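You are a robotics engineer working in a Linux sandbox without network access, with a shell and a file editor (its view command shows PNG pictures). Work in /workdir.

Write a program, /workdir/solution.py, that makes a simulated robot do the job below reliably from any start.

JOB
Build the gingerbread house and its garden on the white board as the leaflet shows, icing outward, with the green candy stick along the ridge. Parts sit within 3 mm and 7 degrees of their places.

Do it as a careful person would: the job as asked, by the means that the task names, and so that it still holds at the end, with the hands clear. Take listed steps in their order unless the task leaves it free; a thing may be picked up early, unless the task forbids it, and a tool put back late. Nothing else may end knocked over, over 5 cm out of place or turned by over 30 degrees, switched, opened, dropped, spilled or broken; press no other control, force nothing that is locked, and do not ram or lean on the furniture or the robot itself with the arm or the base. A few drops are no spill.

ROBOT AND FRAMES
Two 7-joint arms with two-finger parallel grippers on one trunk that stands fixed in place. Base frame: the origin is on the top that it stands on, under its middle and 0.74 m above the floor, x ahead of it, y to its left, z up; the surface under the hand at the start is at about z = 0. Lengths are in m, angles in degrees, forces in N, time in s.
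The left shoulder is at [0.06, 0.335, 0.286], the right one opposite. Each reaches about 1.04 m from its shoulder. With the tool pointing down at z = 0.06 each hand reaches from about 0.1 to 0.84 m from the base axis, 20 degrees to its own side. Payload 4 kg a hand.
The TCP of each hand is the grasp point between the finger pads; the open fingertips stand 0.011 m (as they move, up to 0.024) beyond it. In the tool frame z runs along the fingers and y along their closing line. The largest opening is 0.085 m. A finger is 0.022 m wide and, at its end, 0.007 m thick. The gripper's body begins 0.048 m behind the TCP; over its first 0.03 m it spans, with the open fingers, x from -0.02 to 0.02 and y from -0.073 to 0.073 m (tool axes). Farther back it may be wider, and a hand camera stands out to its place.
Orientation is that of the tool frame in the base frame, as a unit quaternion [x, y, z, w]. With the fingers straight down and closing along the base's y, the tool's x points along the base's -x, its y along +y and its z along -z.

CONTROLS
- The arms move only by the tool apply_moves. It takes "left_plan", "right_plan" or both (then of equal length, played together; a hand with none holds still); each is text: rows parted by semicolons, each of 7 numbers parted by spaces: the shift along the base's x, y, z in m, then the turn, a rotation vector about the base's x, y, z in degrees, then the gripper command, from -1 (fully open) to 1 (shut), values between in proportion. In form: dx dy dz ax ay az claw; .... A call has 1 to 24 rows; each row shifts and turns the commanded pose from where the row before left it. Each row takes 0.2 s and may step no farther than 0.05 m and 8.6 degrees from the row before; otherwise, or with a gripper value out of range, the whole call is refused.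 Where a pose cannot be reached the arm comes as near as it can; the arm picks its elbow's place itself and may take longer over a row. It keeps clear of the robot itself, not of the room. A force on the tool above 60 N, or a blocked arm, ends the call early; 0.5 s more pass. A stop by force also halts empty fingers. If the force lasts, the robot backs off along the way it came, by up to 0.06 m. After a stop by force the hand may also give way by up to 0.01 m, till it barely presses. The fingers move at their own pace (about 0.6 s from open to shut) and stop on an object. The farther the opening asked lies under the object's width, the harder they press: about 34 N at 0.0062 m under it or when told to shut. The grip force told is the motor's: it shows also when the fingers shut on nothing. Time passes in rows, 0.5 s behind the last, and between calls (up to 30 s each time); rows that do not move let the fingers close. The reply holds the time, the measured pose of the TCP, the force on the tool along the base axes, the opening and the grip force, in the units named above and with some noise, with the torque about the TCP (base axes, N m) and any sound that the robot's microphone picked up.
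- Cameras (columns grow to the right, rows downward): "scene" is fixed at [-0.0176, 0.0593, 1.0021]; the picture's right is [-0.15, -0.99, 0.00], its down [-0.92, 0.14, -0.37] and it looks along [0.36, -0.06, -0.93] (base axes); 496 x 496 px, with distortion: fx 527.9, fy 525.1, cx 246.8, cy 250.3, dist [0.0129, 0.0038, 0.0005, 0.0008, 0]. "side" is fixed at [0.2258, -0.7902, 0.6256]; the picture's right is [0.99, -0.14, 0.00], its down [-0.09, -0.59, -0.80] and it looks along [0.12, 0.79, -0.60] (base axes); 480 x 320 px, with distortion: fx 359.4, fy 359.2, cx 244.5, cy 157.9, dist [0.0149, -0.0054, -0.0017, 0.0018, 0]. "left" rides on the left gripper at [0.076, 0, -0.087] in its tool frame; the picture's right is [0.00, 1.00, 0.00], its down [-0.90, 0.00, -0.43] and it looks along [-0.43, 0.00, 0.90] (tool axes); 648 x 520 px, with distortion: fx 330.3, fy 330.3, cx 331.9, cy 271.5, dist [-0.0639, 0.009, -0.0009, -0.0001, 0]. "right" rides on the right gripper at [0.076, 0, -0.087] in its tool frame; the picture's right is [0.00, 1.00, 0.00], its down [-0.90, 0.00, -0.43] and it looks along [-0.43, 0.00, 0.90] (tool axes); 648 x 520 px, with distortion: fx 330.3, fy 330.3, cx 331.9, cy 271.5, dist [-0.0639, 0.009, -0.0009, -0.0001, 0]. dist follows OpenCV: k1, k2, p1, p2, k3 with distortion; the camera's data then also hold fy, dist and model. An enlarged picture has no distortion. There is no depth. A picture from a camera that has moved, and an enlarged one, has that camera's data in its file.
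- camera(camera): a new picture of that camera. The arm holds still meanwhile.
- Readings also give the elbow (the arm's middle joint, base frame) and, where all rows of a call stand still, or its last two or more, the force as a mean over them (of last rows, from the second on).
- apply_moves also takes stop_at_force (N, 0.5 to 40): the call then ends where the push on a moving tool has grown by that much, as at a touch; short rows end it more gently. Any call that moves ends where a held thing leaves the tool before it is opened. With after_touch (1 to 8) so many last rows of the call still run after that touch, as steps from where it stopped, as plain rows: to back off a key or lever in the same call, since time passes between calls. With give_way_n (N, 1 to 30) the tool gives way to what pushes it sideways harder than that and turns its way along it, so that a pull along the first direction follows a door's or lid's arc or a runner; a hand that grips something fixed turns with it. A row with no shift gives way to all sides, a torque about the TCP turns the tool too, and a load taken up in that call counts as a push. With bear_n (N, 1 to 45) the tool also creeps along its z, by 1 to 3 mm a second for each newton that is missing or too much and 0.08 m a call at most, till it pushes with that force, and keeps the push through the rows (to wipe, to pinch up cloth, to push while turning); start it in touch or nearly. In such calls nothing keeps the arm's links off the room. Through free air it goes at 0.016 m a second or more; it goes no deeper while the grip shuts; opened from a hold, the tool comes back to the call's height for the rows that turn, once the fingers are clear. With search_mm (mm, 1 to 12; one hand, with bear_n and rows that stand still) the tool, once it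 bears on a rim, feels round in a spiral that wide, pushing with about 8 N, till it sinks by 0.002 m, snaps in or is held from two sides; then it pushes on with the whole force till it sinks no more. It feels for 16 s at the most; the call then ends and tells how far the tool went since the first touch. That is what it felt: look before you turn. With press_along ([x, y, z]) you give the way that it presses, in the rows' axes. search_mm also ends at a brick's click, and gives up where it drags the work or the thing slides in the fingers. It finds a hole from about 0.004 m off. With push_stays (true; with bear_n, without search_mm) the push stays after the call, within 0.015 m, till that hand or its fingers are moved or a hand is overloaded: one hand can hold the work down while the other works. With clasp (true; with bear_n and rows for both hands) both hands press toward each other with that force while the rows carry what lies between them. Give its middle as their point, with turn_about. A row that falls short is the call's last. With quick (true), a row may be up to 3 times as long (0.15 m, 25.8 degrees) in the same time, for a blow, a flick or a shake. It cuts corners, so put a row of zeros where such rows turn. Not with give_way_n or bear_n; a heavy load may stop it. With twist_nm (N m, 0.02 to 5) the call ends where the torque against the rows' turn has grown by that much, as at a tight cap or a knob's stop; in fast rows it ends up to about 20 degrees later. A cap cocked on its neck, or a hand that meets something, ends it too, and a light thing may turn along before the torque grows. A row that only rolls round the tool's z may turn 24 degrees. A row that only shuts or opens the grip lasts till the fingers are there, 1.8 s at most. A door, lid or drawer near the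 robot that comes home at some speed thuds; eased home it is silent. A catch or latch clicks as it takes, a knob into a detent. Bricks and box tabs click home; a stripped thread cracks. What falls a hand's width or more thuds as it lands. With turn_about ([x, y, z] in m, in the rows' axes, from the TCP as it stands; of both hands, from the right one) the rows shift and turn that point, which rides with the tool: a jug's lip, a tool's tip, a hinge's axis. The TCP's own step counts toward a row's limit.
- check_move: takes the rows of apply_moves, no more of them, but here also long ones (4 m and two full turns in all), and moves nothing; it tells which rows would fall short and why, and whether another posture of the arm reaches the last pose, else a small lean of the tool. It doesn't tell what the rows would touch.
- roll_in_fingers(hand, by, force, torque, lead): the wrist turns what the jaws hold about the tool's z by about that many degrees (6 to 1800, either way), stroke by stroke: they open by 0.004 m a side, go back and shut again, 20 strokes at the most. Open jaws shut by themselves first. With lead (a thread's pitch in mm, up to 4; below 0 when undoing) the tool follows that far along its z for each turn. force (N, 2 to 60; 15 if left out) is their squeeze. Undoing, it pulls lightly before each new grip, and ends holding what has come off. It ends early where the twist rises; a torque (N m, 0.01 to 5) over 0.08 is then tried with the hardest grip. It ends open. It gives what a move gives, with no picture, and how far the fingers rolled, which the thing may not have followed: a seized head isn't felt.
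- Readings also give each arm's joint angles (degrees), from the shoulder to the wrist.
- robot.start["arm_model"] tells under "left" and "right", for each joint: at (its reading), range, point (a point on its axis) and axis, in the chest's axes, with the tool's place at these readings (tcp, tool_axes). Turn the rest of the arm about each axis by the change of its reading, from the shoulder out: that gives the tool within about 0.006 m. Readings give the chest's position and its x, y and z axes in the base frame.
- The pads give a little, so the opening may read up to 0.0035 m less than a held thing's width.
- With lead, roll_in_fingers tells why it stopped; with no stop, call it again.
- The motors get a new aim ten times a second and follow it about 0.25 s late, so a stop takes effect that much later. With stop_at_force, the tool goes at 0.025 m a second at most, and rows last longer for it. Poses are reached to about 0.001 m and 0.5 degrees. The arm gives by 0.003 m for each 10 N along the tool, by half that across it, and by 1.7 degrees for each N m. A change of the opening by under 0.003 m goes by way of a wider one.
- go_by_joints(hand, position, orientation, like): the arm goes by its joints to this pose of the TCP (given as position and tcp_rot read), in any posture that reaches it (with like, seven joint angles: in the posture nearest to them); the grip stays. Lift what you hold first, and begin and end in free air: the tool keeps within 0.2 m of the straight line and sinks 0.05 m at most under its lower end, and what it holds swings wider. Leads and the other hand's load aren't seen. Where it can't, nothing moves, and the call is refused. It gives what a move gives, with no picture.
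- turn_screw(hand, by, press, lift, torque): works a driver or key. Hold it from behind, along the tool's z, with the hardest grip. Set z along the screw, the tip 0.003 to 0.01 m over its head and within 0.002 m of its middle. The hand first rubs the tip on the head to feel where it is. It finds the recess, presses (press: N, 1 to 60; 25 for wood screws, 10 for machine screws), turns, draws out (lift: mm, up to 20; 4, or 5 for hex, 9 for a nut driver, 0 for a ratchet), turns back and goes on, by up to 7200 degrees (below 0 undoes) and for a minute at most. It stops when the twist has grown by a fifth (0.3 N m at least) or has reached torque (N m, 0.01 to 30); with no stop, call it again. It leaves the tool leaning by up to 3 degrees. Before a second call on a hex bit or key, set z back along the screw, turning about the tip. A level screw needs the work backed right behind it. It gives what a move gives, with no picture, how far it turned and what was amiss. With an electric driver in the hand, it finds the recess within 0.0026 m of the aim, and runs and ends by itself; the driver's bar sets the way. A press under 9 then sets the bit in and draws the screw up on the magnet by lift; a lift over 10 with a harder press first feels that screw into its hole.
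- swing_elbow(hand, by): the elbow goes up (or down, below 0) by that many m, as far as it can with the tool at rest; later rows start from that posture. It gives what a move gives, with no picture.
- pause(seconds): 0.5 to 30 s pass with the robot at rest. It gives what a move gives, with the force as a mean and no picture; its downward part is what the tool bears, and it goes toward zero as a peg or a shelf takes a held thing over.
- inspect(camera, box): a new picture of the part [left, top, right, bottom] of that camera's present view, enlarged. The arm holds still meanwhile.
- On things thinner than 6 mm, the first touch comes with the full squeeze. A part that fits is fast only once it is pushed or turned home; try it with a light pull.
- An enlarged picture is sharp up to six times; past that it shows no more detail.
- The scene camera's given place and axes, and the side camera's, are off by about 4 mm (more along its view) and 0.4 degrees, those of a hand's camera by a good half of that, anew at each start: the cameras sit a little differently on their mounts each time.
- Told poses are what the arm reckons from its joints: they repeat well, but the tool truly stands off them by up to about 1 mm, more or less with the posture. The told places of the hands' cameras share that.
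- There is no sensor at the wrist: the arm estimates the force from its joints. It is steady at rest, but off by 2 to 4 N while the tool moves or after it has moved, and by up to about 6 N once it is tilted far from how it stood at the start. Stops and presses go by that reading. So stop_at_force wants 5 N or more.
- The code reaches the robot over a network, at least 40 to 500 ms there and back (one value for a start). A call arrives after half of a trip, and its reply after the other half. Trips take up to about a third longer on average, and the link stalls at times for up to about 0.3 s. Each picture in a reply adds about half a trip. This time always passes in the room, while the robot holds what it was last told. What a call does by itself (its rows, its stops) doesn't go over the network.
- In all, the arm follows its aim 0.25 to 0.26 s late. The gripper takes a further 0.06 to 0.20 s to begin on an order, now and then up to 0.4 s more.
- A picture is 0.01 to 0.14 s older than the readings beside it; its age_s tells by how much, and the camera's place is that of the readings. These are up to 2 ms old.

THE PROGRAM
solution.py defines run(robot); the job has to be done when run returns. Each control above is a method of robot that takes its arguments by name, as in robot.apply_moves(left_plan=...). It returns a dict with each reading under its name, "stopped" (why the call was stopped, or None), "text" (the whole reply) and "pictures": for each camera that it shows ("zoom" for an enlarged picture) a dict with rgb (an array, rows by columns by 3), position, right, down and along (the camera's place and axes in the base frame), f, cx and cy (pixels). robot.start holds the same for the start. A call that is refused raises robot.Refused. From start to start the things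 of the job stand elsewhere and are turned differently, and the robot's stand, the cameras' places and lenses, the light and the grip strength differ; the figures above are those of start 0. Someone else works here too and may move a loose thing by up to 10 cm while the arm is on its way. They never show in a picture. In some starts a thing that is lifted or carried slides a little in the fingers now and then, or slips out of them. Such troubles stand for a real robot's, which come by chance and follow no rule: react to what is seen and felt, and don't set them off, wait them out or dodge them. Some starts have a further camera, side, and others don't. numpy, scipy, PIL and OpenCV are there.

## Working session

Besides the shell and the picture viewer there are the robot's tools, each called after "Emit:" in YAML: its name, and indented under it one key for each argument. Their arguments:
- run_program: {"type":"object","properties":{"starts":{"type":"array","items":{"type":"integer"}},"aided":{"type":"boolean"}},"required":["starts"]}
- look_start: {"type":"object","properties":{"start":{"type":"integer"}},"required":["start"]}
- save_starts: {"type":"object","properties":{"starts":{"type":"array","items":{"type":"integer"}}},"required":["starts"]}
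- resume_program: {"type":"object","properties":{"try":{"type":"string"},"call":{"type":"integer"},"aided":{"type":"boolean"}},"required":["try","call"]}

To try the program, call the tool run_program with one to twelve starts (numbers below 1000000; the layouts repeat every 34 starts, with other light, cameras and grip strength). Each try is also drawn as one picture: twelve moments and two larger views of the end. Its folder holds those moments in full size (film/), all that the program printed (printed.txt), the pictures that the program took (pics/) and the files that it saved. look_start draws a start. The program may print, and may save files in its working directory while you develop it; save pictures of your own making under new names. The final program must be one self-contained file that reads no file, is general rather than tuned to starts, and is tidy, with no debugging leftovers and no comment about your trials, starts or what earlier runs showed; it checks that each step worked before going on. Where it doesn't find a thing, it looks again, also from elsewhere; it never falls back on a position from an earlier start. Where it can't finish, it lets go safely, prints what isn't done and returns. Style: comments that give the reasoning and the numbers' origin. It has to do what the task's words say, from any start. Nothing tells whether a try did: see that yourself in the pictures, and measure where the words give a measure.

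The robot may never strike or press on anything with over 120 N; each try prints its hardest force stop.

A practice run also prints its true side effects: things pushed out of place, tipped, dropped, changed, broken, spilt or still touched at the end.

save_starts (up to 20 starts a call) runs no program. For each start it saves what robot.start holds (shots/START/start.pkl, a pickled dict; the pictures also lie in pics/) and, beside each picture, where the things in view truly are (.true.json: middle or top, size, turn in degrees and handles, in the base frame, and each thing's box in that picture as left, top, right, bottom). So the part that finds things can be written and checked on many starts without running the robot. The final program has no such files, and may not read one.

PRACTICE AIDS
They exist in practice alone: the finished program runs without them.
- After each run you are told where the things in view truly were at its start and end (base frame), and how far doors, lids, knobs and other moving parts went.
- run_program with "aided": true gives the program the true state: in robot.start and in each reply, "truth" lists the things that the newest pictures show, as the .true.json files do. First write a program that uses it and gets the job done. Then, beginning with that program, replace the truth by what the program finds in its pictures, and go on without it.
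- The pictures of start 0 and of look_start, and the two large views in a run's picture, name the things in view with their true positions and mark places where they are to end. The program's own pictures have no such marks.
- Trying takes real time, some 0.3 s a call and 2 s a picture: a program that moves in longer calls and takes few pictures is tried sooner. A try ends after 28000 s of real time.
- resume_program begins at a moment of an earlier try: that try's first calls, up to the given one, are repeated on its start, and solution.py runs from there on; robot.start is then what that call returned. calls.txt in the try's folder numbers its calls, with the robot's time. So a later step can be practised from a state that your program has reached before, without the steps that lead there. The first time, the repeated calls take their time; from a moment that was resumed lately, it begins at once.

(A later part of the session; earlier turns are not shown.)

```bash
cd /workdir; ls; wc -l src/*.py; cat build.sh; cat hooks.py
```

```text
__pycache__
a.txt
b.txt
bak
build.sh
d1.pkl
d2.pkl
dev.py
drops.py
e1.py
e2.py
e3.py
e4.py
e5.py
e6.py
e7.py
e8.py
gw.py
hooks.py
leaflets.pkl
lg.py
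m.png
m2.py
m3.py
m4.py
meas.py
mk.sh
mock.py
mont.py
o1.txt
o2.txt
pics
raw.py
rb.py
runs
shots
solution.py
src
start0
strips.py
t1.py
t10.py
t11.py
t12.py
t13.py
t14.py
t15.py
t16.py
t17.py
t2.py
t20.py
t21.py
t22.py
t3.py
t30.py
t31.py
t4.py
t40.py
t41.py
t42.py
t43.py
t5.py
t50.py
t51.py
t52.py
t53.py
t54.py
t55.py
t56.py
t57.py
t58.py
t59.py
t6.py
t60.py
t61.py
t62.py
t63.py
t64.py
t65.py
t66.py
t67.py
t68.py
t69.py
t7.py
t70.py
t71.py
t72.py
t73.py
t74.py
t75.py
t8.py
t9.py
v
v1.png
    88 src/a_math.py
   225 src/b_shapes.py
    82 src/c_kin.py
   246 src/d_vision.py
   113 src/e_room.py
   180 src/f_search.py
   166 src/g_kit.py
   441 src/h_plan.py
   228 src/i_hands.py
   310 src/j_survey.py
   370 src/k_job.py
  2449 total
#!/bin/bash
cd /workdir
python - "$@" <<'P'
import glob,sys
s='\n\n'.join(open(f).read() for f in sorted(glob.glob('src/*.py')))
if 'final' not in sys.argv: s+=open('hooks.py').read()
open('solution.py','w').write(s); compile(s,'s','exec'); print(len(s.splitlines()),'lines')
P


# ---- development hooks
RESUME, LIMIT, MAXFAIL, AFTER = None, 1500, 7, None
import pickle as _pk, os as _os, time as _time, sys as _sys, types as _types
np.set_printoptions(precision=2, suppress=True, linewidth=200)
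_os.makedirs("fits", exist_ok=True); _os.makedirs("state", exist_ok=True)
_fit, _call, _install, _print, _N, _clock = Hands.fit, Hands.call, Job.install, print, [0, 0, 0], [0.0]
class _Abort(BaseException): pass
def print(*a):
    with open("out.txt", "a") as f: _print("%4d %5.0f f%d" % (_N[1], _clock[0], _N[0]), *[str(x).replace("np.float64", "") for x in a], file=f)
    if str(a[0]).startswith(("!!", "not done", "the house", "stopped")): _print("%d" % _N[1], *a)
    if str(a[0]).startswith("!!"):
        _N[2] += 1
        if _N[2] > MAXFAIL: raise _Abort
_m = _types.ModuleType("sol"); _sys.modules["sol"] = _m
for _c in (Room, Arm, Thing, Shape, View, Chain, Seat):
    _c.__module__ = "sol"; setattr(_m, _c.__name__, _c)
_named = {**{("shape", k): v for k, v in SHAPES.items()}, **{("seat", s.name): s for g in STEPS for s in g}}
_ids = {id(v): k for k, v in _named.items()}
def _dump(obj, path):
    p = _pk.Pickler(open(path, "wb")); p.persistent_id = lambda o: _ids.get(id(o)); p.dump(obj)
def _load(path):
    p = _pk.Unpickler(open(path, "rb")); p.persistent_load = _named.get; return p.load()
View.__getstate__ = lambda v: {**v.__dict__, "rgb": v.rgb.astype(np.uint8)}
View.__setstate__ = lambda v, d: v.__dict__.update(d, rgb=d["rgb"].astype(np.float32))
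def _overlay(fit, k, scale=1.5):
    e = fit.edges[k]; im = cv2.resize(e.view.rgb[:, :, ::-1].astype(np.uint8), None, fx=scale, fy=scale, interpolation=cv2.INTER_CUBIC)
    for p, ww, d in zip(e.pixels, fit.matches[k][1], e.distinct):
        c = ((0, 255, 0) if ww > 0.12 else (0, 0, 255)) if d else ((255, 255, 0) if ww > 0.12 else (255, 0, 255))
        cv2.circle(im, tuple(np.round(((p + .5) * scale - .5) * 16).astype(int)), int(8 * scale), c, -1, cv2.LINE_AA, 4)
    return cv2.copyMakeBorder(im, 0, max(780 - im.shape[0], 0), 0, 0, 0)[:780]
def _fit2(self, views, loose, widths, *a, **k):
    keep = views[0].arm is not None or views[0].f > 700
    if keep:
        _N[0] += 1
        _dump((self.room, views, loose, widths, a, k), "fits/%03d.pkl" % _N[0])
    fit = _fit(self, views, loose, widths, *a, **k)
    if keep:
        cv2.imwrite("fits/%03d.jpg" % _N[0], np.hstack([_overlay(fit, j) for j in range(len(views))]))
    return fit
def _call2(self, control, **a):
    robot = self.robot
    class Spy:
        def __getattr__(_, name):
            def f(**k):
                _N[1] += 1
                r = getattr(robot, name)(**k); _clock[0] = r.get("clock", _clock[0])
                with open("log.txt", "a") as o: o.write("%d %s %s\n -> %s\n" % (_N[1], name, str(k)[:300], r.get("text")))
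                if name == "go_by_joints" or "sound" in r.get("text", ""): print("   *", name, [l for l in r["text"].splitlines() if "sound" in l], r.get("stopped"))
                return r
            return f
    if _clock[0] > LIMIT: raise _Abort
    self.robot = Spy()
    try: return _call(self, control, **a)
    finally: self.robot = robot
def _save(self):
    _dump((self.room, self.scene, self.scene_error, _N[:2]), "state/%03d.pkl" % _N[1])
def _install2(self, *a):
    _save(self); return _install(self, *a)
_look_over = Survey.look_over
def _look_over2(self):
    _save(self); return _look_over(self)
Hands.fit, Hands.call, Job.install, Survey.look_over = _fit2, _call2, _install2, _look_over2
_run = run
def run(robot):
    t0 = _time.time()
    if RESUME:
        def init(self, robot):
            self.robot = robot; self.room, self.scene, self.scene_error, _N[:2] = _load(RESUME)
        Job.__init__, Job.survey = init, AFTER or (lambda self: None)
    try:
        _run(robot)
    except _Abort:
        _print("ABORT")
    except Exception:
        import traceback
        print(traceback.format_exc()); _print("CRASH", traceback.format_exc()[-300:])
    print("real", round(_time.time() - t0), "cpu", round(_time.process_time()))
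```

```bash
cd /workdir; cat src/g_kit.py
```

```text
# ---------------------------------------------------------------- where the parts go, and how they can be held

class Seat:
    """A place for a part on a base (None: the table): its poses there (more than one if it is symmetric),
    for how many mm it is guided on its way in, and that way. releases tell how far off its place it may
    be let go, to settle by its own weight; the first is the best."""

    def __init__(self, name, kind, poses, depth, way=(0, 0, -1), releases=(np.eye(4),), base="board"):
        self.name, self.kind, self.poses, self.depth = name, kind, poses, depth
        self.way, self.releases, self.base = vec(*way), releases, base


def spun(T, count):
    return [T @ turn(z=360 * k / count) for k in range(count)]


HOUSE = shift(-25, 25)  # the middle of the house on the board
HOLE_DEPTH = 15
HOVER = 22  # a part is lined up this far before the point where its seat begins to guide it
HALF_IN = (np.eye(4), shift(z=5))  # a plate that is half way in its slot drops home by itself


def roof_seat(name, yaw):
    # The lugs are centred 54 mm down the slope, and the holes 36.7 mm over the roof's lower edge.
    slope = HOUSE @ turn(z=yaw) @ SLOPE
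    lying = pose(vec((0, 0, -1), (1, 0, 0), (0, -1, 0)), (54 + 36.7, 0, PLATE))
    # Once the other roof is on, the lower finger has to stay above that one. The roof is then let go resting on
    # the gables' eaves, 79.2 mm down the slope, with its upper edge raised and the lugs half way in its holes.
    raised = slope @ shift(79.2 - 0.6) @ turn(y=12.5) @ shift(-79.2) @ inv(slope)
    return Seat(name, "roof", [slope @ lying], 10, -slope[:3, 2], (np.eye(4), raised))


# The stick lies in the groove between the roofs' upper edges, where there is no room for the fingers.
RIDGE = [HOUSE @ flat(0, 0, yaw, 111.5) @ turn(y=-90) @ shift(z=-65) for yaw in (90, -90)]

# The leaflet's steps in their order, in the board's frame; the front of the house looks along -y.
STEPS = [
    [Seat("left wall", "wall", [flat(-65, 25, -90)], 10), Seat("right wall", "wall", [flat(15, 25, 90)], 10)],
    [Seat("window gable", "window gable", [flat(-25, 70, 180)], 59),
     Seat("door gable", "door gable", [flat(-25, -20, 0)], 59)],
    [Seat("door", "door", [flat(-25, -30, 0)], 10, releases=HALF_IN)],
    [Seat("tabbed tree half", "tabbed tree", spun(shift(85, 35), 2), 10)],
    [Seat("pointed tree half", "pointed tree", spun(flat(85, 35, 90), 2), 62)],
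    [roof_seat("left roof", 180), roof_seat("right roof", 0)],
    [Seat("candy stick", "stick", RIDGE, 2, releases=[shift(z=4.5)])],
    [Seat("left fence", "fence", spun(shift(-79, -82), 2), 10),
     Seat("right fence", "fence", spun(shift(29, -82), 2), 10)],
    [Seat("left cane", "cane", [flat(-55, -58, 180, -HOLE_DEPTH)], HOLE_DEPTH),
     Seat("right cane", "cane", [flat(5, -58, 0, -HOLE_DEPTH)], HOLE_DEPTH),
     Seat("lollipop", "lollipop", spun(shift(95, -60, -HOLE_DEPTH), 12), HOLE_DEPTH)],
]

ROUND = ("stick", "lollipop")  # their turn about their own axis means nothing
# How the candy lies on a level surface; the lollipop rests on its head and the end of its stick.
LYING = {"stick": [shift(65, 0, 5.5) @ turn(y=-90)], "lollipop": [shift(40, 0, 2.5) @ turn(y=-81)],
         "cane": [shift(50, 0, 4) @ turn(y=-90) @ turn(z=roll) for roll in (90, -90)]}
FLAT = [shift(z=PLATE) @ turn(x=angle) for angle in (90, -90)]  # and a plate


def rack_seat(rack, kind, T):
    return Seat(f"its place in the {rack}", kind, [T], 18 if kind in LYING else 11, base=rack)


def openings_for(kind):
    """The slots and holes in which a part of this kind can stand."""
    corners, seats = SHAPES[kind].corners, []
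    bottom = corners[:, 2].min()
    foot = np.abs(corners[corners[:, 2] < bottom + 5, 0]).max()
    for base in SLOTS:
        if kind in LYING:
            depth = HOLE_DEPTH if base == "board" else 18
            seats += [Seat(f"a hole of the {base}", kind, spun(shift(x, y, -depth), 8), depth, base=base)
                      for x, y, radius in HOLES[base] if 0 < radius - foot < 1]
        else:
            seats += [Seat(f"a slot of the {base}", kind, spun(flat(x, y, yaw, 0 if bottom < -5 else -11), 2), 11,
                           releases=HALF_IN, base=base) for x, y, yaw, half in SLOTS[base] if half > foot]
    return seats


class Grasp:
    """The tool's pose in a part's frame, the part's width there, and how much less it is liked than the best."""

    def __init__(self, T, width, cost):
        self.T, self.width, self.cost = T, width, cost

    def opening(self, picking):
        return min(self.width + (6 if not picking else 20 if self.width > 31 else 11), 85)


def grasps(middle, closing, angle, width, cost, beyond=10):
    """Fingers closing along the part's x or y, leaning by angle from its z, with their tips this far
    beyond middle. The camera can be on either side."""
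    lean = turn(y=angle) if closing == "y" else turn(x=angle) @ turn(z=90)
    T = shift(*middle) @ lean @ DOWN @ shift(z=beyond - finger_tip(width))
    return [Grasp(T @ turn(z=yaw), width, cost) for yaw in (0, 180)]


def fan(middle, closing, angles, width, cost=0.0, beyond=10):
    """Upright is best: the arm reaches that most easily, and the pads then square the part's weight."""
    return [g for a in angles for g in grasps(middle, closing, a, width, cost + abs(a) / 50, beyond)]


def fallen(z, width):
    """Grasps across a plate that lies flat, at this height of it; the fingers end 1 or 2.2 mm over the ground."""
    found = []
    for angle, side, gap in itertools.product((45, 60, 90), (1, -1), (1, 2.2)):
        c, s = np.cos(np.radians(angle)), np.sin(np.radians(angle))
        found += grasps((0, 0, z - 14 * c), "x", angle * side, width, 1.5 + gap, (PLATE - gap - 8.5 * c) / s)
    return found


def kit_grasps():
    leans, thick = (0, 15, -15, 30, -30, 45, -45, 60, -60), 2 * PLATE
    gables = fan((0, 0, 85), "y", leans, thick)
    for side in (1, -1):
        gables += fan((15 * side, 0, 72), "y", (30 * side, 45 * side, 60 * side), thick, 0.2)
    # No finger fits between the door and its gable, so the door goes in held by its two side edges.
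    doors = fan((0, 0, 33), "y", leans, thick) + fan((0, 0, 22), "x", (0, -15, -30, -45), 32, 0.5, 4)
    for angle, z in ((15, 7), (17, 7), (22, 8), (30, 10)):
        # The pads' nearest corners end 2.2 mm before the gable, which hides the door from a camera on its side.
        before, over = grasps((0, 4.5 - 11 * np.cos(np.radians(angle)), z), "x", angle, 32, angle / 50, 0)
        over.cost += 2
        doors += [before, over]
    # The fingers must not reach the roofs beside the stick: their lowest corner is 5 mm under its axis.
    sticks = []
    for angle in (35, 45, 55, 70, 90):
        c, s = np.cos(np.radians(angle)), np.sin(np.radians(angle))
        sticks += grasps((0, 0, 78), "y", angle, 11, abs(angle - 50) / 40, (5 - 11 * c) / s)
    # A lollipop's thin stick gets the full squeeze, which can crack it, so the head is taken where there is room.
    # The fingers stay 1.5 mm over the table that it lies on.
    lollipops = []
    for angle, twist in itertools.product((30, 45, 60, 75, 90, 105, 120, 135), (0, 35, -35)):
        lollipops += [Grasp(shift(z=67) @ turn(x=twist) @ g.T, 26, 1.5 + abs(twist) / 70)
                      for g in grasps((0, 0, 0), "y", angle, 26, 0, 5)]
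    for angle, z, beyond in ((45, 31, 1), (52, 35, 2), (60, 38, 3), (68, 40, 4.5), (80, 41, 6), (120, 35, 6), (150, 20, 6)):
        lollipops += grasps((0, 0, z), "y", angle, 5, 4 + abs(angle - 60) / 30, beyond)
    # The roof leaves no room for a finger behind a cane, so it goes in held across its hook. The pads then
    # reach only 6 mm past its middle, which keeps them 8 mm from the roof.
    canes = fan((10, 0, 70), "y", leans, 8) + fan((0, 0, 33), "y", (-60, -80), 8, 0, 3)
    for side in (1, -1):
        for angle, beyond in ((5, 8), (10, 8), (20, 8), (30, 7), (45, 6)):
            middle = apply(shift(11, 0, 63.5) @ turn(x=angle * side), vec(0, -5 * side, 0))
            canes += grasps(middle, "x", angle * side, 30.4, 0.3 + angle / 50, beyond)
        # These leave 1.2 mm between the fingers and a table that the cane lies on.
        canes += [g for angle, beyond in ((45, -4.8), (60, -1.7), (90, 2.8))
                  for g in grasps((11, 0, 63), "x", angle * side, 30.4, 1.8, beyond)]
    return {
        # Off its middle, a wall leaves room for the knuckles beside the peak of the gable behind it.
        # One that has fallen is spanned from its tab to its top, and then passed to the other hand.
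        "wall": ([g for x in (0, 26, -26) for g in fan((x, 0, 49), "y", leans, thick, abs(x) / 80)]
                 + [Grasp(shift(-10 * side, 0, 24.5) @ turn(y=90) @ g.T, 69, g.cost) for side in (1, -1) for g in fallen(0, 69)[-8:]]),
        "door gable": gables, "window gable": gables, "door": doors + fallen(18, 32),
        "roof": fan((0, 0, 76), "y", leans + (24, -24), thick),
        "stick": sticks, "lollipop": lollipops,
        # Off its middle, a fence leaves room for the fingers' links beside the roof.
        "fence": ([g for x, z in ((0, 22), (14, 26), (-14, 26)) for g in fan((x, 0, z), "y", leans, thick, abs(x) / 40)]
                  + fan((0, 0, 22), "x", (0, 20, -20, 35, -35), 56, 1.8, 8) + fallen(13, 56)),
        "tabbed tree": fan((0, 0, 48), "y", leans, thick) + fallen(25, 49.4),
        # The fingers come down onto the other half, which is 62 mm high.
        "pointed tree": (fan((0, 0, 64), "y", (0,), thick, 0, 0) + fan((0, 0, 65.5), "y", (15, -15), thick, 0.2, 0)
                         + fan((0, 0, 67.5), "y", (30, -30), thick, 0.4, 0) + fallen(25, 49.4)),
        "cane": canes,
    }


GRASPS = kit_grasps()
```

```bash
cd /workdir; cat src/h_plan.py
```

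```text
# ---------------------------------------------------------------- planning

HAND_CAMERA = shift(75.7, 0, -86.7) @ turn(z=90) @ turn(x=-25.5)  # its told place in the tool frame
HANDS_APART = 12
BACK = 60  # the fingers come in, and leave, straight along their own axis over this distance


class Arm:
    """What is known of one arm: its model, its last readings and what it holds."""

    def __init__(self, name, start):
        chest = pose(np.array(start["chest axes"]).T, 1000 * np.array(start["chest position"]))
        self.name, self.chain, self.load = name, Chain(start["arm_model"][name], chest), None
        self.mount_error, self.bias, self.pictures = np.eye(4), np.zeros(3), 0
        self.claw, self.held_width, self.held_grip = -1.0, 0.0, 0.0
        self.read(start)
        x, y, z = self.chain.shoulder
        self.column = [span((x, y, 0), (x, y, z), 50), span((x, y, z), (x, y, z), 68)]
        # Parked, the hand hangs on the far side of its shoulder, above everything on the table.
        out = flat(x, y, 100 * np.sign(y)) @ shift(280, 0, 450)
        postures, _ = self.chain.postures(np.array([out @ turn(z=a) @ DOWN for a in range(0, 360, 10)]), (0,))
        self.parked = postures[np.abs(postures[:, [0, 2, 4, 6]]).sum(1).argmin()]

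    def read(self, reply):
        def value(key):
            return np.array(reply[f"{self.name}_{key}"], float)
        self.T = pose(Rotation.from_quat(value("tcp_rot")).as_matrix(), 1000 * value("position") + self.bias)
        self.q, self.width, self.force = value("joint angles"), 1000 * float(value("gripper_width")), value("ft_force")
        self.grip = float(value("grasp_force"))

    def follow(self, camera):
        """The told TCP and the told camera can disagree by 2 mm. All is measured by the camera, so that counts."""
        tool, self.pictures = camera @ inv(HAND_CAMERA), self.pictures + 1
        self.bias += (tool - self.T)[:3, 3] / min(self.pictures, 4)
        self.T = tool

    def body(self, q, width, load=None):
        """The solids of the gripper, its load and the two long links, and their poses in each posture."""
        T, points, axes = self.chain.forward(q)
        hand = gripper_boxes(width) + (load.boxes(load.local) if load else [])
        links = [span((0, -20, -self.chain.upper + 170), (0, 20, 0), 60), span((0, -12, 0), (0, 12, self.chain.fore), 55)]
        solids = Solids(hand + links)
        elbows = np.tile(np.eye(4), (len(T), 2, 1, 1))
        along = unit(np.diff(points[:, [1, 3, 5]], axis=1))
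        hinge = np.broadcast_to(axes[:, 3:4], along.shape)
        elbows[..., :3, :] = np.stack([np.cross(hinge, along), hinge, along, np.broadcast_to(points[:, 3:4], along.shape)], 3)
        return solids, np.concatenate([T[:, None] @ solids.T[:-2], elbows @ solids.T[-2:]], 1)

    def boxes(self, q, margin=20):
        """The arm as the other one has to see it; the robot itself keeps some 20 mm between the two."""
        solids, frames = self.body(q, self.width, self.load)
        return list(zip(frames[0], solids.half, solids.radius + margin))

    def spheres(self):
        """Balls along the arm, to tell where it hides the table from a camera."""
        points = self.chain.forward(self.q)[1][0]
        joints = [points[1] * (1, 1, 0), points[1], points[3], points[5], apply(self.T, vec(0, 0, -40))]
        return [(centre, 62) for a, b in zip(joints, joints[1:]) for centre in np.linspace(a, b, 14)]

    def gaps(self, q, fixed, width, load=None):
        solids, frames = self.body(q, width, load)
        return solids.gaps(frames, fixed)

    def easiest(self, tools, count):
        """Up to count postures for each of the tool poses, with the number of the pose that each reaches."""
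        q, index = self.chain.postures(tools)
        order = np.lexsort((self.strain(q), index))
        order = order[np.arange(len(order)) - np.searchsorted(index[order], index[order]) < count]
        q, fine = self.chain.refine(q[order], tools[index[order]])
        fine &= self.chain.slack(q) > 5
        return q[fine], index[order][fine]

    def strain(self, q):
        """A cost for postures near a joint's limit, with the wrist straight or behind the post, or the elbow low."""
        _, points, _ = self.chain.forward(q)
        hinge = unit(np.cross(points[:, 3] - points[:, 1], points[:, 5] - points[:, 1]))
        twisted = (np.abs(q[:, [0, 2, 4]]).max(1) - 110).clip(0) / 30 + (60 - points[:, 5, 0]).clip(0) / 100
        return ((20 - self.chain.slack(q)).clip(0) ** 2 / 100 + (25 - np.abs(q[:, 5])).clip(0) / 12
                + hinge[:, 2] ** 2 + twisted)


def travel(a, b):
    """A cost for going from posture a to posture b."""
    return (np.abs(a - b) * (1, 1, 1, 1, 1, 1, 0.5)).max(-1) / 250


class Stop:
    """One arm at one pose T of a part, with its postures before and after. There it takes the part,
    offers it to the other arm, or leaves it at a seat: in the pose place on the seat's base, by this release."""

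    def __init__(self, task, arm, grasp, T, cost, before, after, seat=None):
        self.task, self.arm, self.grasp, self.T, self.seat = task, arm, grasp, T, seat
        self.place = self.release = None
        self.cost, self.before, self.after = cost, before, after


def joined(picks, plans):
    """Puts each pick before the best of the plans that begin with the same arm and grasp.

    A plan is a cost and a list of stops. The result is sorted, the cheapest first.
    """
    groups, found = {}, []
    for cost, stops in plans:
        groups.setdefault((stops[0].arm, stops[0].grasp), []).append((cost, stops[0].before, stops))
    groups = {key: [np.array(column) for column in list(zip(*group))[:2]] + [group] for key, group in groups.items()}
    for pick in picks:
        if (pick.arm, pick.grasp) in groups:
            costs, befores, group = groups[pick.arm, pick.grasp]
            costs = costs + travel(pick.after, befores) + pick.cost + pick.grasp.cost + travel(pick.arm.q, pick.before)
            found.append((costs.min(), [pick] + group[costs.argmin()][2]))
    return sorted(found, key=lambda plan: plan[0])


class Room:
    """The two arms, the things on the table and the parts of the kit."""

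    def __init__(self, start):
        self.arms = [Arm(name, start) for name in HANDS]
        self.things, self.parts = {}, []
        # What the hands' cameras see of the robot behind the things.
        self.backdrop = Shape().tube([(-15, 0), (-110, 680)], 25, "room").block((-70, -27, 0), (73, 27, 105), "room")
        for arm in self.arms:
            self.backdrop.tube([(0, 0), (0, 330)], 48, "room", shift(*arm.chain.shoulder[:2]))
        self.backdrop.finish()
        # Until the things on the table are found, they could be anywhere; the leaflet is the highest.
        self.unknown = [span((-200, -900, 0), (1100, 900, 270))]
        self.setbacks = []  # tool poses at which an arm has failed; they are liked less from then on

    def other(self, arm):
        return self.arms[arm is self.arms[0]]

    def on(self, base):
        return [part for part in self.parts if part.base is base]

    def known(self):
        return list(self.things.values()) + [part for part in self.parts if not part.lost]

    def furniture(self, *without):
        things = [t for t in self.known() if t not in without and t.base not in self.arms]
        robot = POST + self.arms[0].column + self.arms[1].column
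        return [TABLE] + robot + self.unknown + [box for thing in things for box in thing.boxes()]

    def frame(self, seat):
        return self.things[seat.base].T if seat.base else np.eye(4)

    def way_out(self, seat):
        """The straight step that frees a part from this seat, or from wherever it lies."""
        return -(seat.depth + HOVER) * self.frame(seat)[:3, :3] @ seat.way if seat else vec(0, 0, HOVER + 5)

    def stops(self, task, part, poses, choices, seat):
        """All ways to take a part from these poses, or to leave it there, with one of these grasps."""
        fixed, found = Solids(self.furniture(part)), []
        outs = [shift(*d) for d in np.linspace(0, self.way_out(seat), 4)]
        backs = [shift(z=-d) for d in (0, 6, 15, 30, BACK)]
        pairs = list(itertools.product(choices, poses))
        tools = np.array([T @ grasp.T for grasp, T in pairs])
        gaps = np.empty(len(pairs))
        for width in {grasp.width for grasp in choices}:
            these = np.flatnonzero([grasp.width == width for grasp, _ in pairs])
            opening = pairs[these[0]][0].opening(task == "take")
            # The open fingers end where the shut ones will, and come back as they shut.
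            sweeps = ((width, outs @ tools[these, None]), (opening, tools[these, None] @ backs))
            each = [(Solids(gripper_boxes(w)), T.reshape(-1, 1, 4, 4)) for w, T in sweeps]
            gaps[these] = np.hstack([s.gaps(T @ s.T, fixed, 7.0).reshape(len(these), -1) for s, T in each]).min(1)
        free = np.flatnonzero(gaps > 0.5)
        for arm in self.arms if len(free) else ():
            q, index = arm.easiest(tools[free], 3)
            index = free[index]
            (out, fine_out), (back, fine_back) = (arm.chain.refine(q, T, 5) for T in
                                                  (outs[-1] @ tools[index], tools[index] @ backs[-1]))
            ends = (back, q, out)
            costs = np.max([arm.strain(e) for e in ends], 0) + (4 - gaps[index]).clip(0) ** 2 / 12 + (7 - gaps[index]) / 8
            fine = fine_out & fine_back & (np.min([arm.chain.slack(e) for e in ends], 0) > 5) & (costs < 5)
            # The gripper was tried above; here it is the links' turn, and the other arm's.
            others = Solids(self.other(arm).boxes(self.other(arm).parked))
            for e in ends:
                if fine.any():
                    solids, frames = arm.body(e[fine], 20)
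                    links = Solids(list(zip(solids.T, solids.half, solids.radius))[-2:])
                    fine[fine] = np.minimum(links.gaps(frames[:, -2:], fixed), solids.gaps(frames, others)) > 0
            for T in (T for who, T in self.setbacks if who is arm):
                costs += 2 * (np.abs((tools[index] - T)[:, :3] * (100, 100, 100, 1)).max((1, 2)) < 15)
            before, after = (back, out) if task == "take" else (out, back)
            found += [Stop(task, arm, *pairs[index[k]], costs[k], before[k], after[k], seat) for k in np.flatnonzero(fine)]
        return found

    def picks(self, part, T, choices, seat):
        poses = [T]
        if part.kind in ROUND:
            poses = spun(T, 12) if abs(T[2, 2]) > 0.7 else [level(T) @ turn(z=roll) for roll in (0, 20, -20)]
        return self.stops("take", part, poses, choices, seat)

    def placings(self, part, seat, poses, choices):
        """Plans that consist of leaving the held part at the seat."""
        found = []
        for k, release in enumerate(seat.releases):
            over = self.frame(seat) @ release
            for stop in self.stops("leave", part, [over @ T for T in poses], choices, seat):
                stop.release, stop.place = release, inv(over) @ stop.T
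                found.append((stop.cost + 1.5 * k, [stop]))
        return found

    def free_spots(self, part):
        """A spot of the table before each arm that is well clear of everything."""
        spots = np.array([shift(x, y, 0) for x, y, _ in grid(range(150, 520, 40), range(-520, 521, 40), [0])])
        room = Solids([span((0, 0, 0), (0, 0, 100))]).gaps(spots @ shift(z=50), Solids(self.furniture(part)[1:]), 150.0)
        return [spots[np.argmax(room - np.linalg.norm(spots[:, :2, 3] - (300, y), axis=1) / 4)] for y in (200, -200)]

    def spare_seats(self, part):
        """Where a part can wait to be taken anew: in a free opening or, if it is candy, on the table."""
        seats = openings_for(part.kind)
        for spot in self.free_spots(part) if part.kind in LYING else ():
            poses = [T @ lying for T in spun(spot, 8) for lying in LYING[part.kind]]
            seats.append(Seat("the table", part.kind, poses, 0, releases=[shift(z=2)], base=None))
        own = Solids(part.boxes(np.eye(4)))
        for seat in seats:
            others = Solids(self.furniture(part, self.things.get(seat.base))[1:])
            seat.poses = [T for T in seat.poses if own.gaps(self.frame(seat) @ T @ own.T, others)[0] > 8]
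        return [seat for seat in seats if seat.poses]

    def openings_near(self, part, centre):
        """The seats, with their poses, in which the part would stand near this point."""
        seats = [seat for seats in STEPS for seat in seats if seat.kind == part.kind] + openings_for(part.kind)
        return [(seat, T) for seat in seats for T in seat.poses[:1 if part.kind in ROUND and seat.depth > 10 else None]
                if np.linalg.norm(apply(self.frame(seat) @ T, part.shape.middle) - centre) < 40]

    def regrasps(self, part, plans, choices):
        """Plans that leave the held part at a spare seat, from where one of the given plans takes it on."""
        found, needed = [], list({stops[0].grasp: None for _, stops in plans})
        for seat in self.spare_seats(part) if plans else ():
            for T in seat.poses[:1] if part.kind in ROUND and seat.base else seat.poses:
                for rest, stops in joined(self.picks(part, self.frame(seat) @ T, needed, seat), plans)[:1]:
                    poses = seat.poses if part.kind in ROUND and seat.base else [T]
                    rest += 3 if seat.base == "board" else 1
                    found += [(cost + rest, first + stops) for cost, first in self.placings(part, seat, poses, choices)]
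        return found

    def handovers(self, part, giver, grasp, plans):
        """Plans in which the other hand takes the part out of this one, in free air before the robot."""
        taker, found = self.other(giver), []
        plans = [plan for plan in plans if plan[1][0].arm is taker]
        best = {}
        for cost, stops in plans:
            best[stops[0].grasp] = min(best.get(stops[0].grasp, np.inf), cost + stops[0].grasp.cost)
        giving = Solids([(grasp.T @ T, half, radius) for T, half, radius in gripper_boxes(grasp.opening(False))])
        fixed = Solids(self.furniture(part))
        for second in sorted(best, key=best.get):
            taking = Solids(gripper_boxes(second.opening(True)))
            ways = np.array([second.T @ shift(z=-d) for d in (0, 20, BACK)])
            if taking.gaps(ways[:, None] @ taking.T, giving).min() < HANDS_APART:
                continue
            # Each wrist is on its own arm's side; the pair can still turn about the line between the two.
            across = unit(second.T[:3, 2] - grasp.T[:3, 2]) * np.sign(giver.chain.shoulder[1])
            ahead = unit(np.cross(across, vec(0.3, 0.5, 0.8)))
            pair = inv(pose(np.c_[ahead, across, np.cross(ahead, across)], part.shape.middle))
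            poses = np.array([flat(x, 0, yaw, 320) @ turn(y=pitch) @ pair
                              for x, yaw, pitch in grid((300, 400), (0, 30, -30), range(0, 360, 30))])
            (gives, i), (takes, j) = giver.easiest(poses @ grasp.T, 1), taker.easiest(poses @ second.T, 1)
            both, i, j = np.intersect1d(i, j, return_indices=True)
            gives, takes, poses = gives[i], takes[j], poses[both]
            backs, fine = taker.chain.refine(takes, poses @ ways[-1], 5)
            costs = giver.strain(gives) + np.maximum(taker.strain(takes), taker.strain(backs)) + 1
            for k in np.argsort(costs)[:6]:
                solids, frames = giver.body(gives[k], grasp.width)
                obstacles = Solids(self.furniture(part) + list(zip(frames[0], solids.half, solids.radius)))
                if (fine[k] and solids.gaps(frames, fixed)[0] > 25
                        and taker.gaps(np.array([takes[k], backs[k]]), obstacles, second.width).min() > HANDS_APART):
                    offer = Stop("offer", giver, grasp, poses[k], 0, gives[k], gives[k])
                    take = Stop("take", taker, second, poses[k], costs[k], backs[k], takes[k])
                    found += [(cost, [offer] + stops) for cost, stops in joined([take], plans)]
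                    break
            if len(found) == 3:
                break
        return found

    def plans(self, part, seat):
        """Ever longer plans that bring the part to the seat, as lists with the cheapest first."""
        choices = GRASPS[part.kind]
        if part.base in self.arms:
            arm, held = part.base, Grasp(inv(part.local), part.base.held_width, 0)
            starts, first = [Stop("hold", arm, held, part.T, 0, arm.q, arm.q)], [held]
        else:
            starts = self.picks(part, part.T, choices, part.seat)
            first = list({stop.grasp: None for stop in starts})
        if not starts:
            return
        yield joined(starts, self.placings(part, seat, seat.poses, first))
        ends = self.placings(part, seat, seat.poses, choices)
        yield joined(starts, self.regrasps(part, ends, first))
        ends += self.regrasps(part, ends, choices)
        best = {(s.arm, s.grasp): None for s in sorted(starts, key=lambda s: s.cost + s.grasp.cost)}
        handovers = filter(None, (self.handovers(part, arm, grasp, ends) for arm, grasp in best))
        yield joined(starts, sum(itertools.islice(handovers, 6), []))
        yield joined(starts, self.regrasps(part, ends, first))

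    def passable(self, part, stops):
        """Whether there are free ways from each stop to the next."""
        postures, offer = {arm: arm.q for arm in self.arms}, None
        for stop in stops:
            arm, other = stop.arm, self.other(stop.arm)
            boxes = self.furniture(part) + other.boxes(offer.after if offer else other.parked)
            try:
                if stop.task == "take":
                    self.route(arm, postures[arm], stop.before, stop.grasp.opening(True), None, boxes + part.boxes(stop.T))
                elif stop.task != "hold":
                    self.route(arm, postures[arm], stop.before, stop.grasp.width, Thing(part.kind, inv(stop.grasp.T)), boxes)
            except Failed:
                return False
            postures, offer = {arm: stop.after, other: other.parked}, stop if stop.task == "offer" else None
        return True

    def choose(self, parts, seat):
        """The best plan for filling the seat with one of these parts: its cost, the part and the stops.

        A longer plan is only looked for while the shorter ones are awkward.
        """
        options, searches = [], [(part, self.plans(part, seat)) for part in parts]
        for limit in (4, 7, 10, np.inf):
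            options += [(cost, part, stops) for part, search in searches for cost, stops in next(search, [])[:5]]
            options.sort(key=lambda option: option[0])
            while options and options[0][0] < limit:
                if self.passable(*options[0][1:]):
                    return options[0]
                options.pop(0)
        raise NoWay("no arm can take it to its place")

    def order(self, seats):
        """The seats of one step, each with the parts to choose from.

        Of two like parts, the first one can be in the way of the second, so all four ways are tried.
        """
        pairs = [(seat, [part for part in self.parts if part.kind == seat.kind]) for seat in seats]
        if len(pairs[0][1]) != 2 or any(part.done or part.lost for part in pairs[0][1]) or len(seats) < 2:
            return pairs
        options = []
        for two_seats, parts in itertools.product(*(itertools.permutations(two) for two in (seats[:2], pairs[0][1]))):
            before = parts[0].local, parts[0].base
            try:
                cost = self.choose(parts[:1], two_seats[0])[0]
                parts[0].local, parts[0].base = two_seats[0].poses[0], self.things["board"]
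                options.append((cost + self.choose(parts[1:], two_seats[1])[0], two_seats, parts))
            except Failed:
                pass
            parts[0].local, parts[0].base = before
        if options:
            _, two_seats, parts = min(options, key=lambda option: option[0])
            pairs[:2] = (two_seats[0], parts[:1]), (two_seats[1], parts)
        return pairs

    def route(self, arm, start, goal, width, load, boxes):
        """Postures to pass, in straight lines of the joints, on a way from start to goal between the boxes."""
        fixed, ends = Solids(boxes), np.array([start, goal])
        tools = arm.chain.forward(ends)[0]
        end_gaps = arm.gaps(ends, fixed, width, load)

        def free(a, b):
            q = np.linspace(a, b, int(np.abs(a - b).max() / 1.5) + 3)
            # 20 mm of room on the way; less close to an end that has less itself.
            distances = np.linalg.norm(arm.chain.forward(q)[0][:, None, :3, 3] - tools[:, :3, 3], axis=2)
            needed = np.minimum((end_gaps - 1 + 0.1 * distances).min(1), 20)
            return (arm.gaps(q, fixed, width, load) >= needed).all()

        lifts = [shift(z=z) @ shift(*(-back * T[:3, 2])) @ T for T in tools
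                 for z, back in ((50, 0), (110, 0), (180, 0), (0, 60), (80, 60))]
        q, good = arm.chain.refine(np.repeat(ends, 5, 0), np.array(lifts), 8)
        nodes, random = np.vstack([ends, q[good & (arm.chain.slack(q) > 3)]]), np.random.default_rng(0)
        blocked, passed = set(), set()
        for spread in (0, 20, 40, 60, 90):
            if spread:
                more = ends[0] + random.random((60, 1)) * (ends[1] - ends[0]) + random.normal(0, spread, (60, 7)) * 0.6
                more = more[(arm.chain.slack(more) > 5) & (arm.chain.forward(more)[0][:, 2, 3] < 550)]
                nodes = np.vstack([nodes, more[arm.gaps(more, fixed, width, load) > 20]]) if len(more) else nodes
            lengths = np.abs(nodes[:, None] - nodes).max(2) + np.linalg.norm(nodes[:, None] - nodes, axis=2) + 10
            for edge in blocked:
                lengths[edge] = lengths[edge[::-1]] = 0
            for _ in range(150):
                before = dijkstra(lengths, indices=1, return_predecessors=True)[1]
                if before[0] < 0:
                    break
                path = [0]
                while path[-1] != 1:
                    path.append(before[path[-1]])
                for edge in zip(path, path[1:]):
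                    if edge not in passed and not free(*nodes[list(edge)]):
                        blocked.add(edge)
                        lengths[edge] = lengths[edge[::-1]] = 0
                        break
                    passed.add(edge)
                else:
                    return nodes[path]
        raise NoWay(f"no free way for the {arm.name} arm")

    def viewpoints(self, arm, points, distance, tilts, liking=None, without=()):
        """Postures from which the hand's camera sees the points past its fingers, with their costs, the best first.

        liking rates the directions of sight from 0 to 1.
        """
        target, other = points.mean(0), self.other(arm)
        back = shift(*-(HAND_CAMERA[:3, 3] + distance * unit(vec(-0.25, 0, 1))))
        tools = np.array([flat(*target[:2], yaw, target[2]) @ turn(y=tilt) @ DOWN @ back
                          for yaw in range(0, 360, 20) for tilt in tilts])
        eyes, posture = (tools @ HAND_CAMERA)[:, :3, 3], other.q if other.load else other.parked
        # The lines of sight end a little short, so that a thing doesn't hide its own points.
        starts, ends = np.repeat(eyes, len(points), 0), np.tile(points, (len(eyes), 1))
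        solids = Solids(self.furniture(*without) + other.boxes(posture, 0))
        hidden = solids.crossed(starts, ends + (300 if self.unknown else 12) * unit(starts - ends))
        merits = (1 - hidden.reshape(len(eyes), -1).mean(1)) * (liking(unit(target - eyes)) if liking else 1)
        q, index = arm.easiest(tools, 2)
        if not len(q):
            return []
        fine = arm.gaps(q, Solids(self.furniture() + other.boxes(posture)), 60, arm.load) > 25
        costs = arm.strain(q) + travel(arm.q, q) + 6 * (1 - merits[index])
        return [(costs[k], q[k]) for k in np.argsort(costs) if fine[k]]

    def showings(self, arm, camera):
        """Postures in which a fixed camera sees the arm's load and the back of one finger, the best first."""
        eye, tools, other = camera.T[:3, 3], [], self.other(arm)
        for point in grid((250, 350, 450), range(-200, 301, 100), (330, 420)):
            x, y, z = unit(eye - point)
            yaw, rise = np.degrees((np.arctan2(y, x), np.arcsin(z)))
            tools += [flat(*point[:2], yaw + swing - 90, point[2]) @ turn(x=rise - 28) @ turn(y=lean) @ DOWN @ turn(z=flip)
                      for swing, lean, flip in grid((0, 25, -25), (0, 25, -25), (0, 180))]
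        points = np.vstack([apply(arm.load.local, arm.load.shape.corners[::9]), (0, 0, finger_tip(arm.width))])
        tools = np.array([T for T in tools if camera.inside(camera.project(apply(T, points)), 20).all()])
        q, index = arm.easiest(tools, 1)
        fine = arm.gaps(q, Solids(self.furniture() + other.boxes(other.parked)), arm.width, arm.load) > 25
        q, index = q[fine], index[fine]
        solids, frames = arm.body(q, arm.width)
        costs, things = arm.strain(q) + travel(arm.q, q), Solids(self.furniture()[1:])
        for k, T in enumerate(tools[index]):
            # Nothing should hide the load, and the plain table should be behind it.
            body, shown = Solids([box for box in zip(frames[k], solids.half, solids.radius) if box[2] > 1]), apply(T, points)
            costs[k] += 8 * body.crossed(np.tile(eye, (len(points), 1)), shown).mean()
            costs[k] += 3 * things.crossed(shown, camera.on_level(camera.project(shown), 0)).mean()
        return q[np.argsort(costs)]


def level(T):
    """The same lying round part, rolled about its axis so that its x points upward."""
    y = unit(np.cross(T[:3, 2], (0, 0, 1)))
    return pose(np.c_[np.cross(y, T[:3, 2]), y, T[:3, 2]], T[:3, 3])
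```

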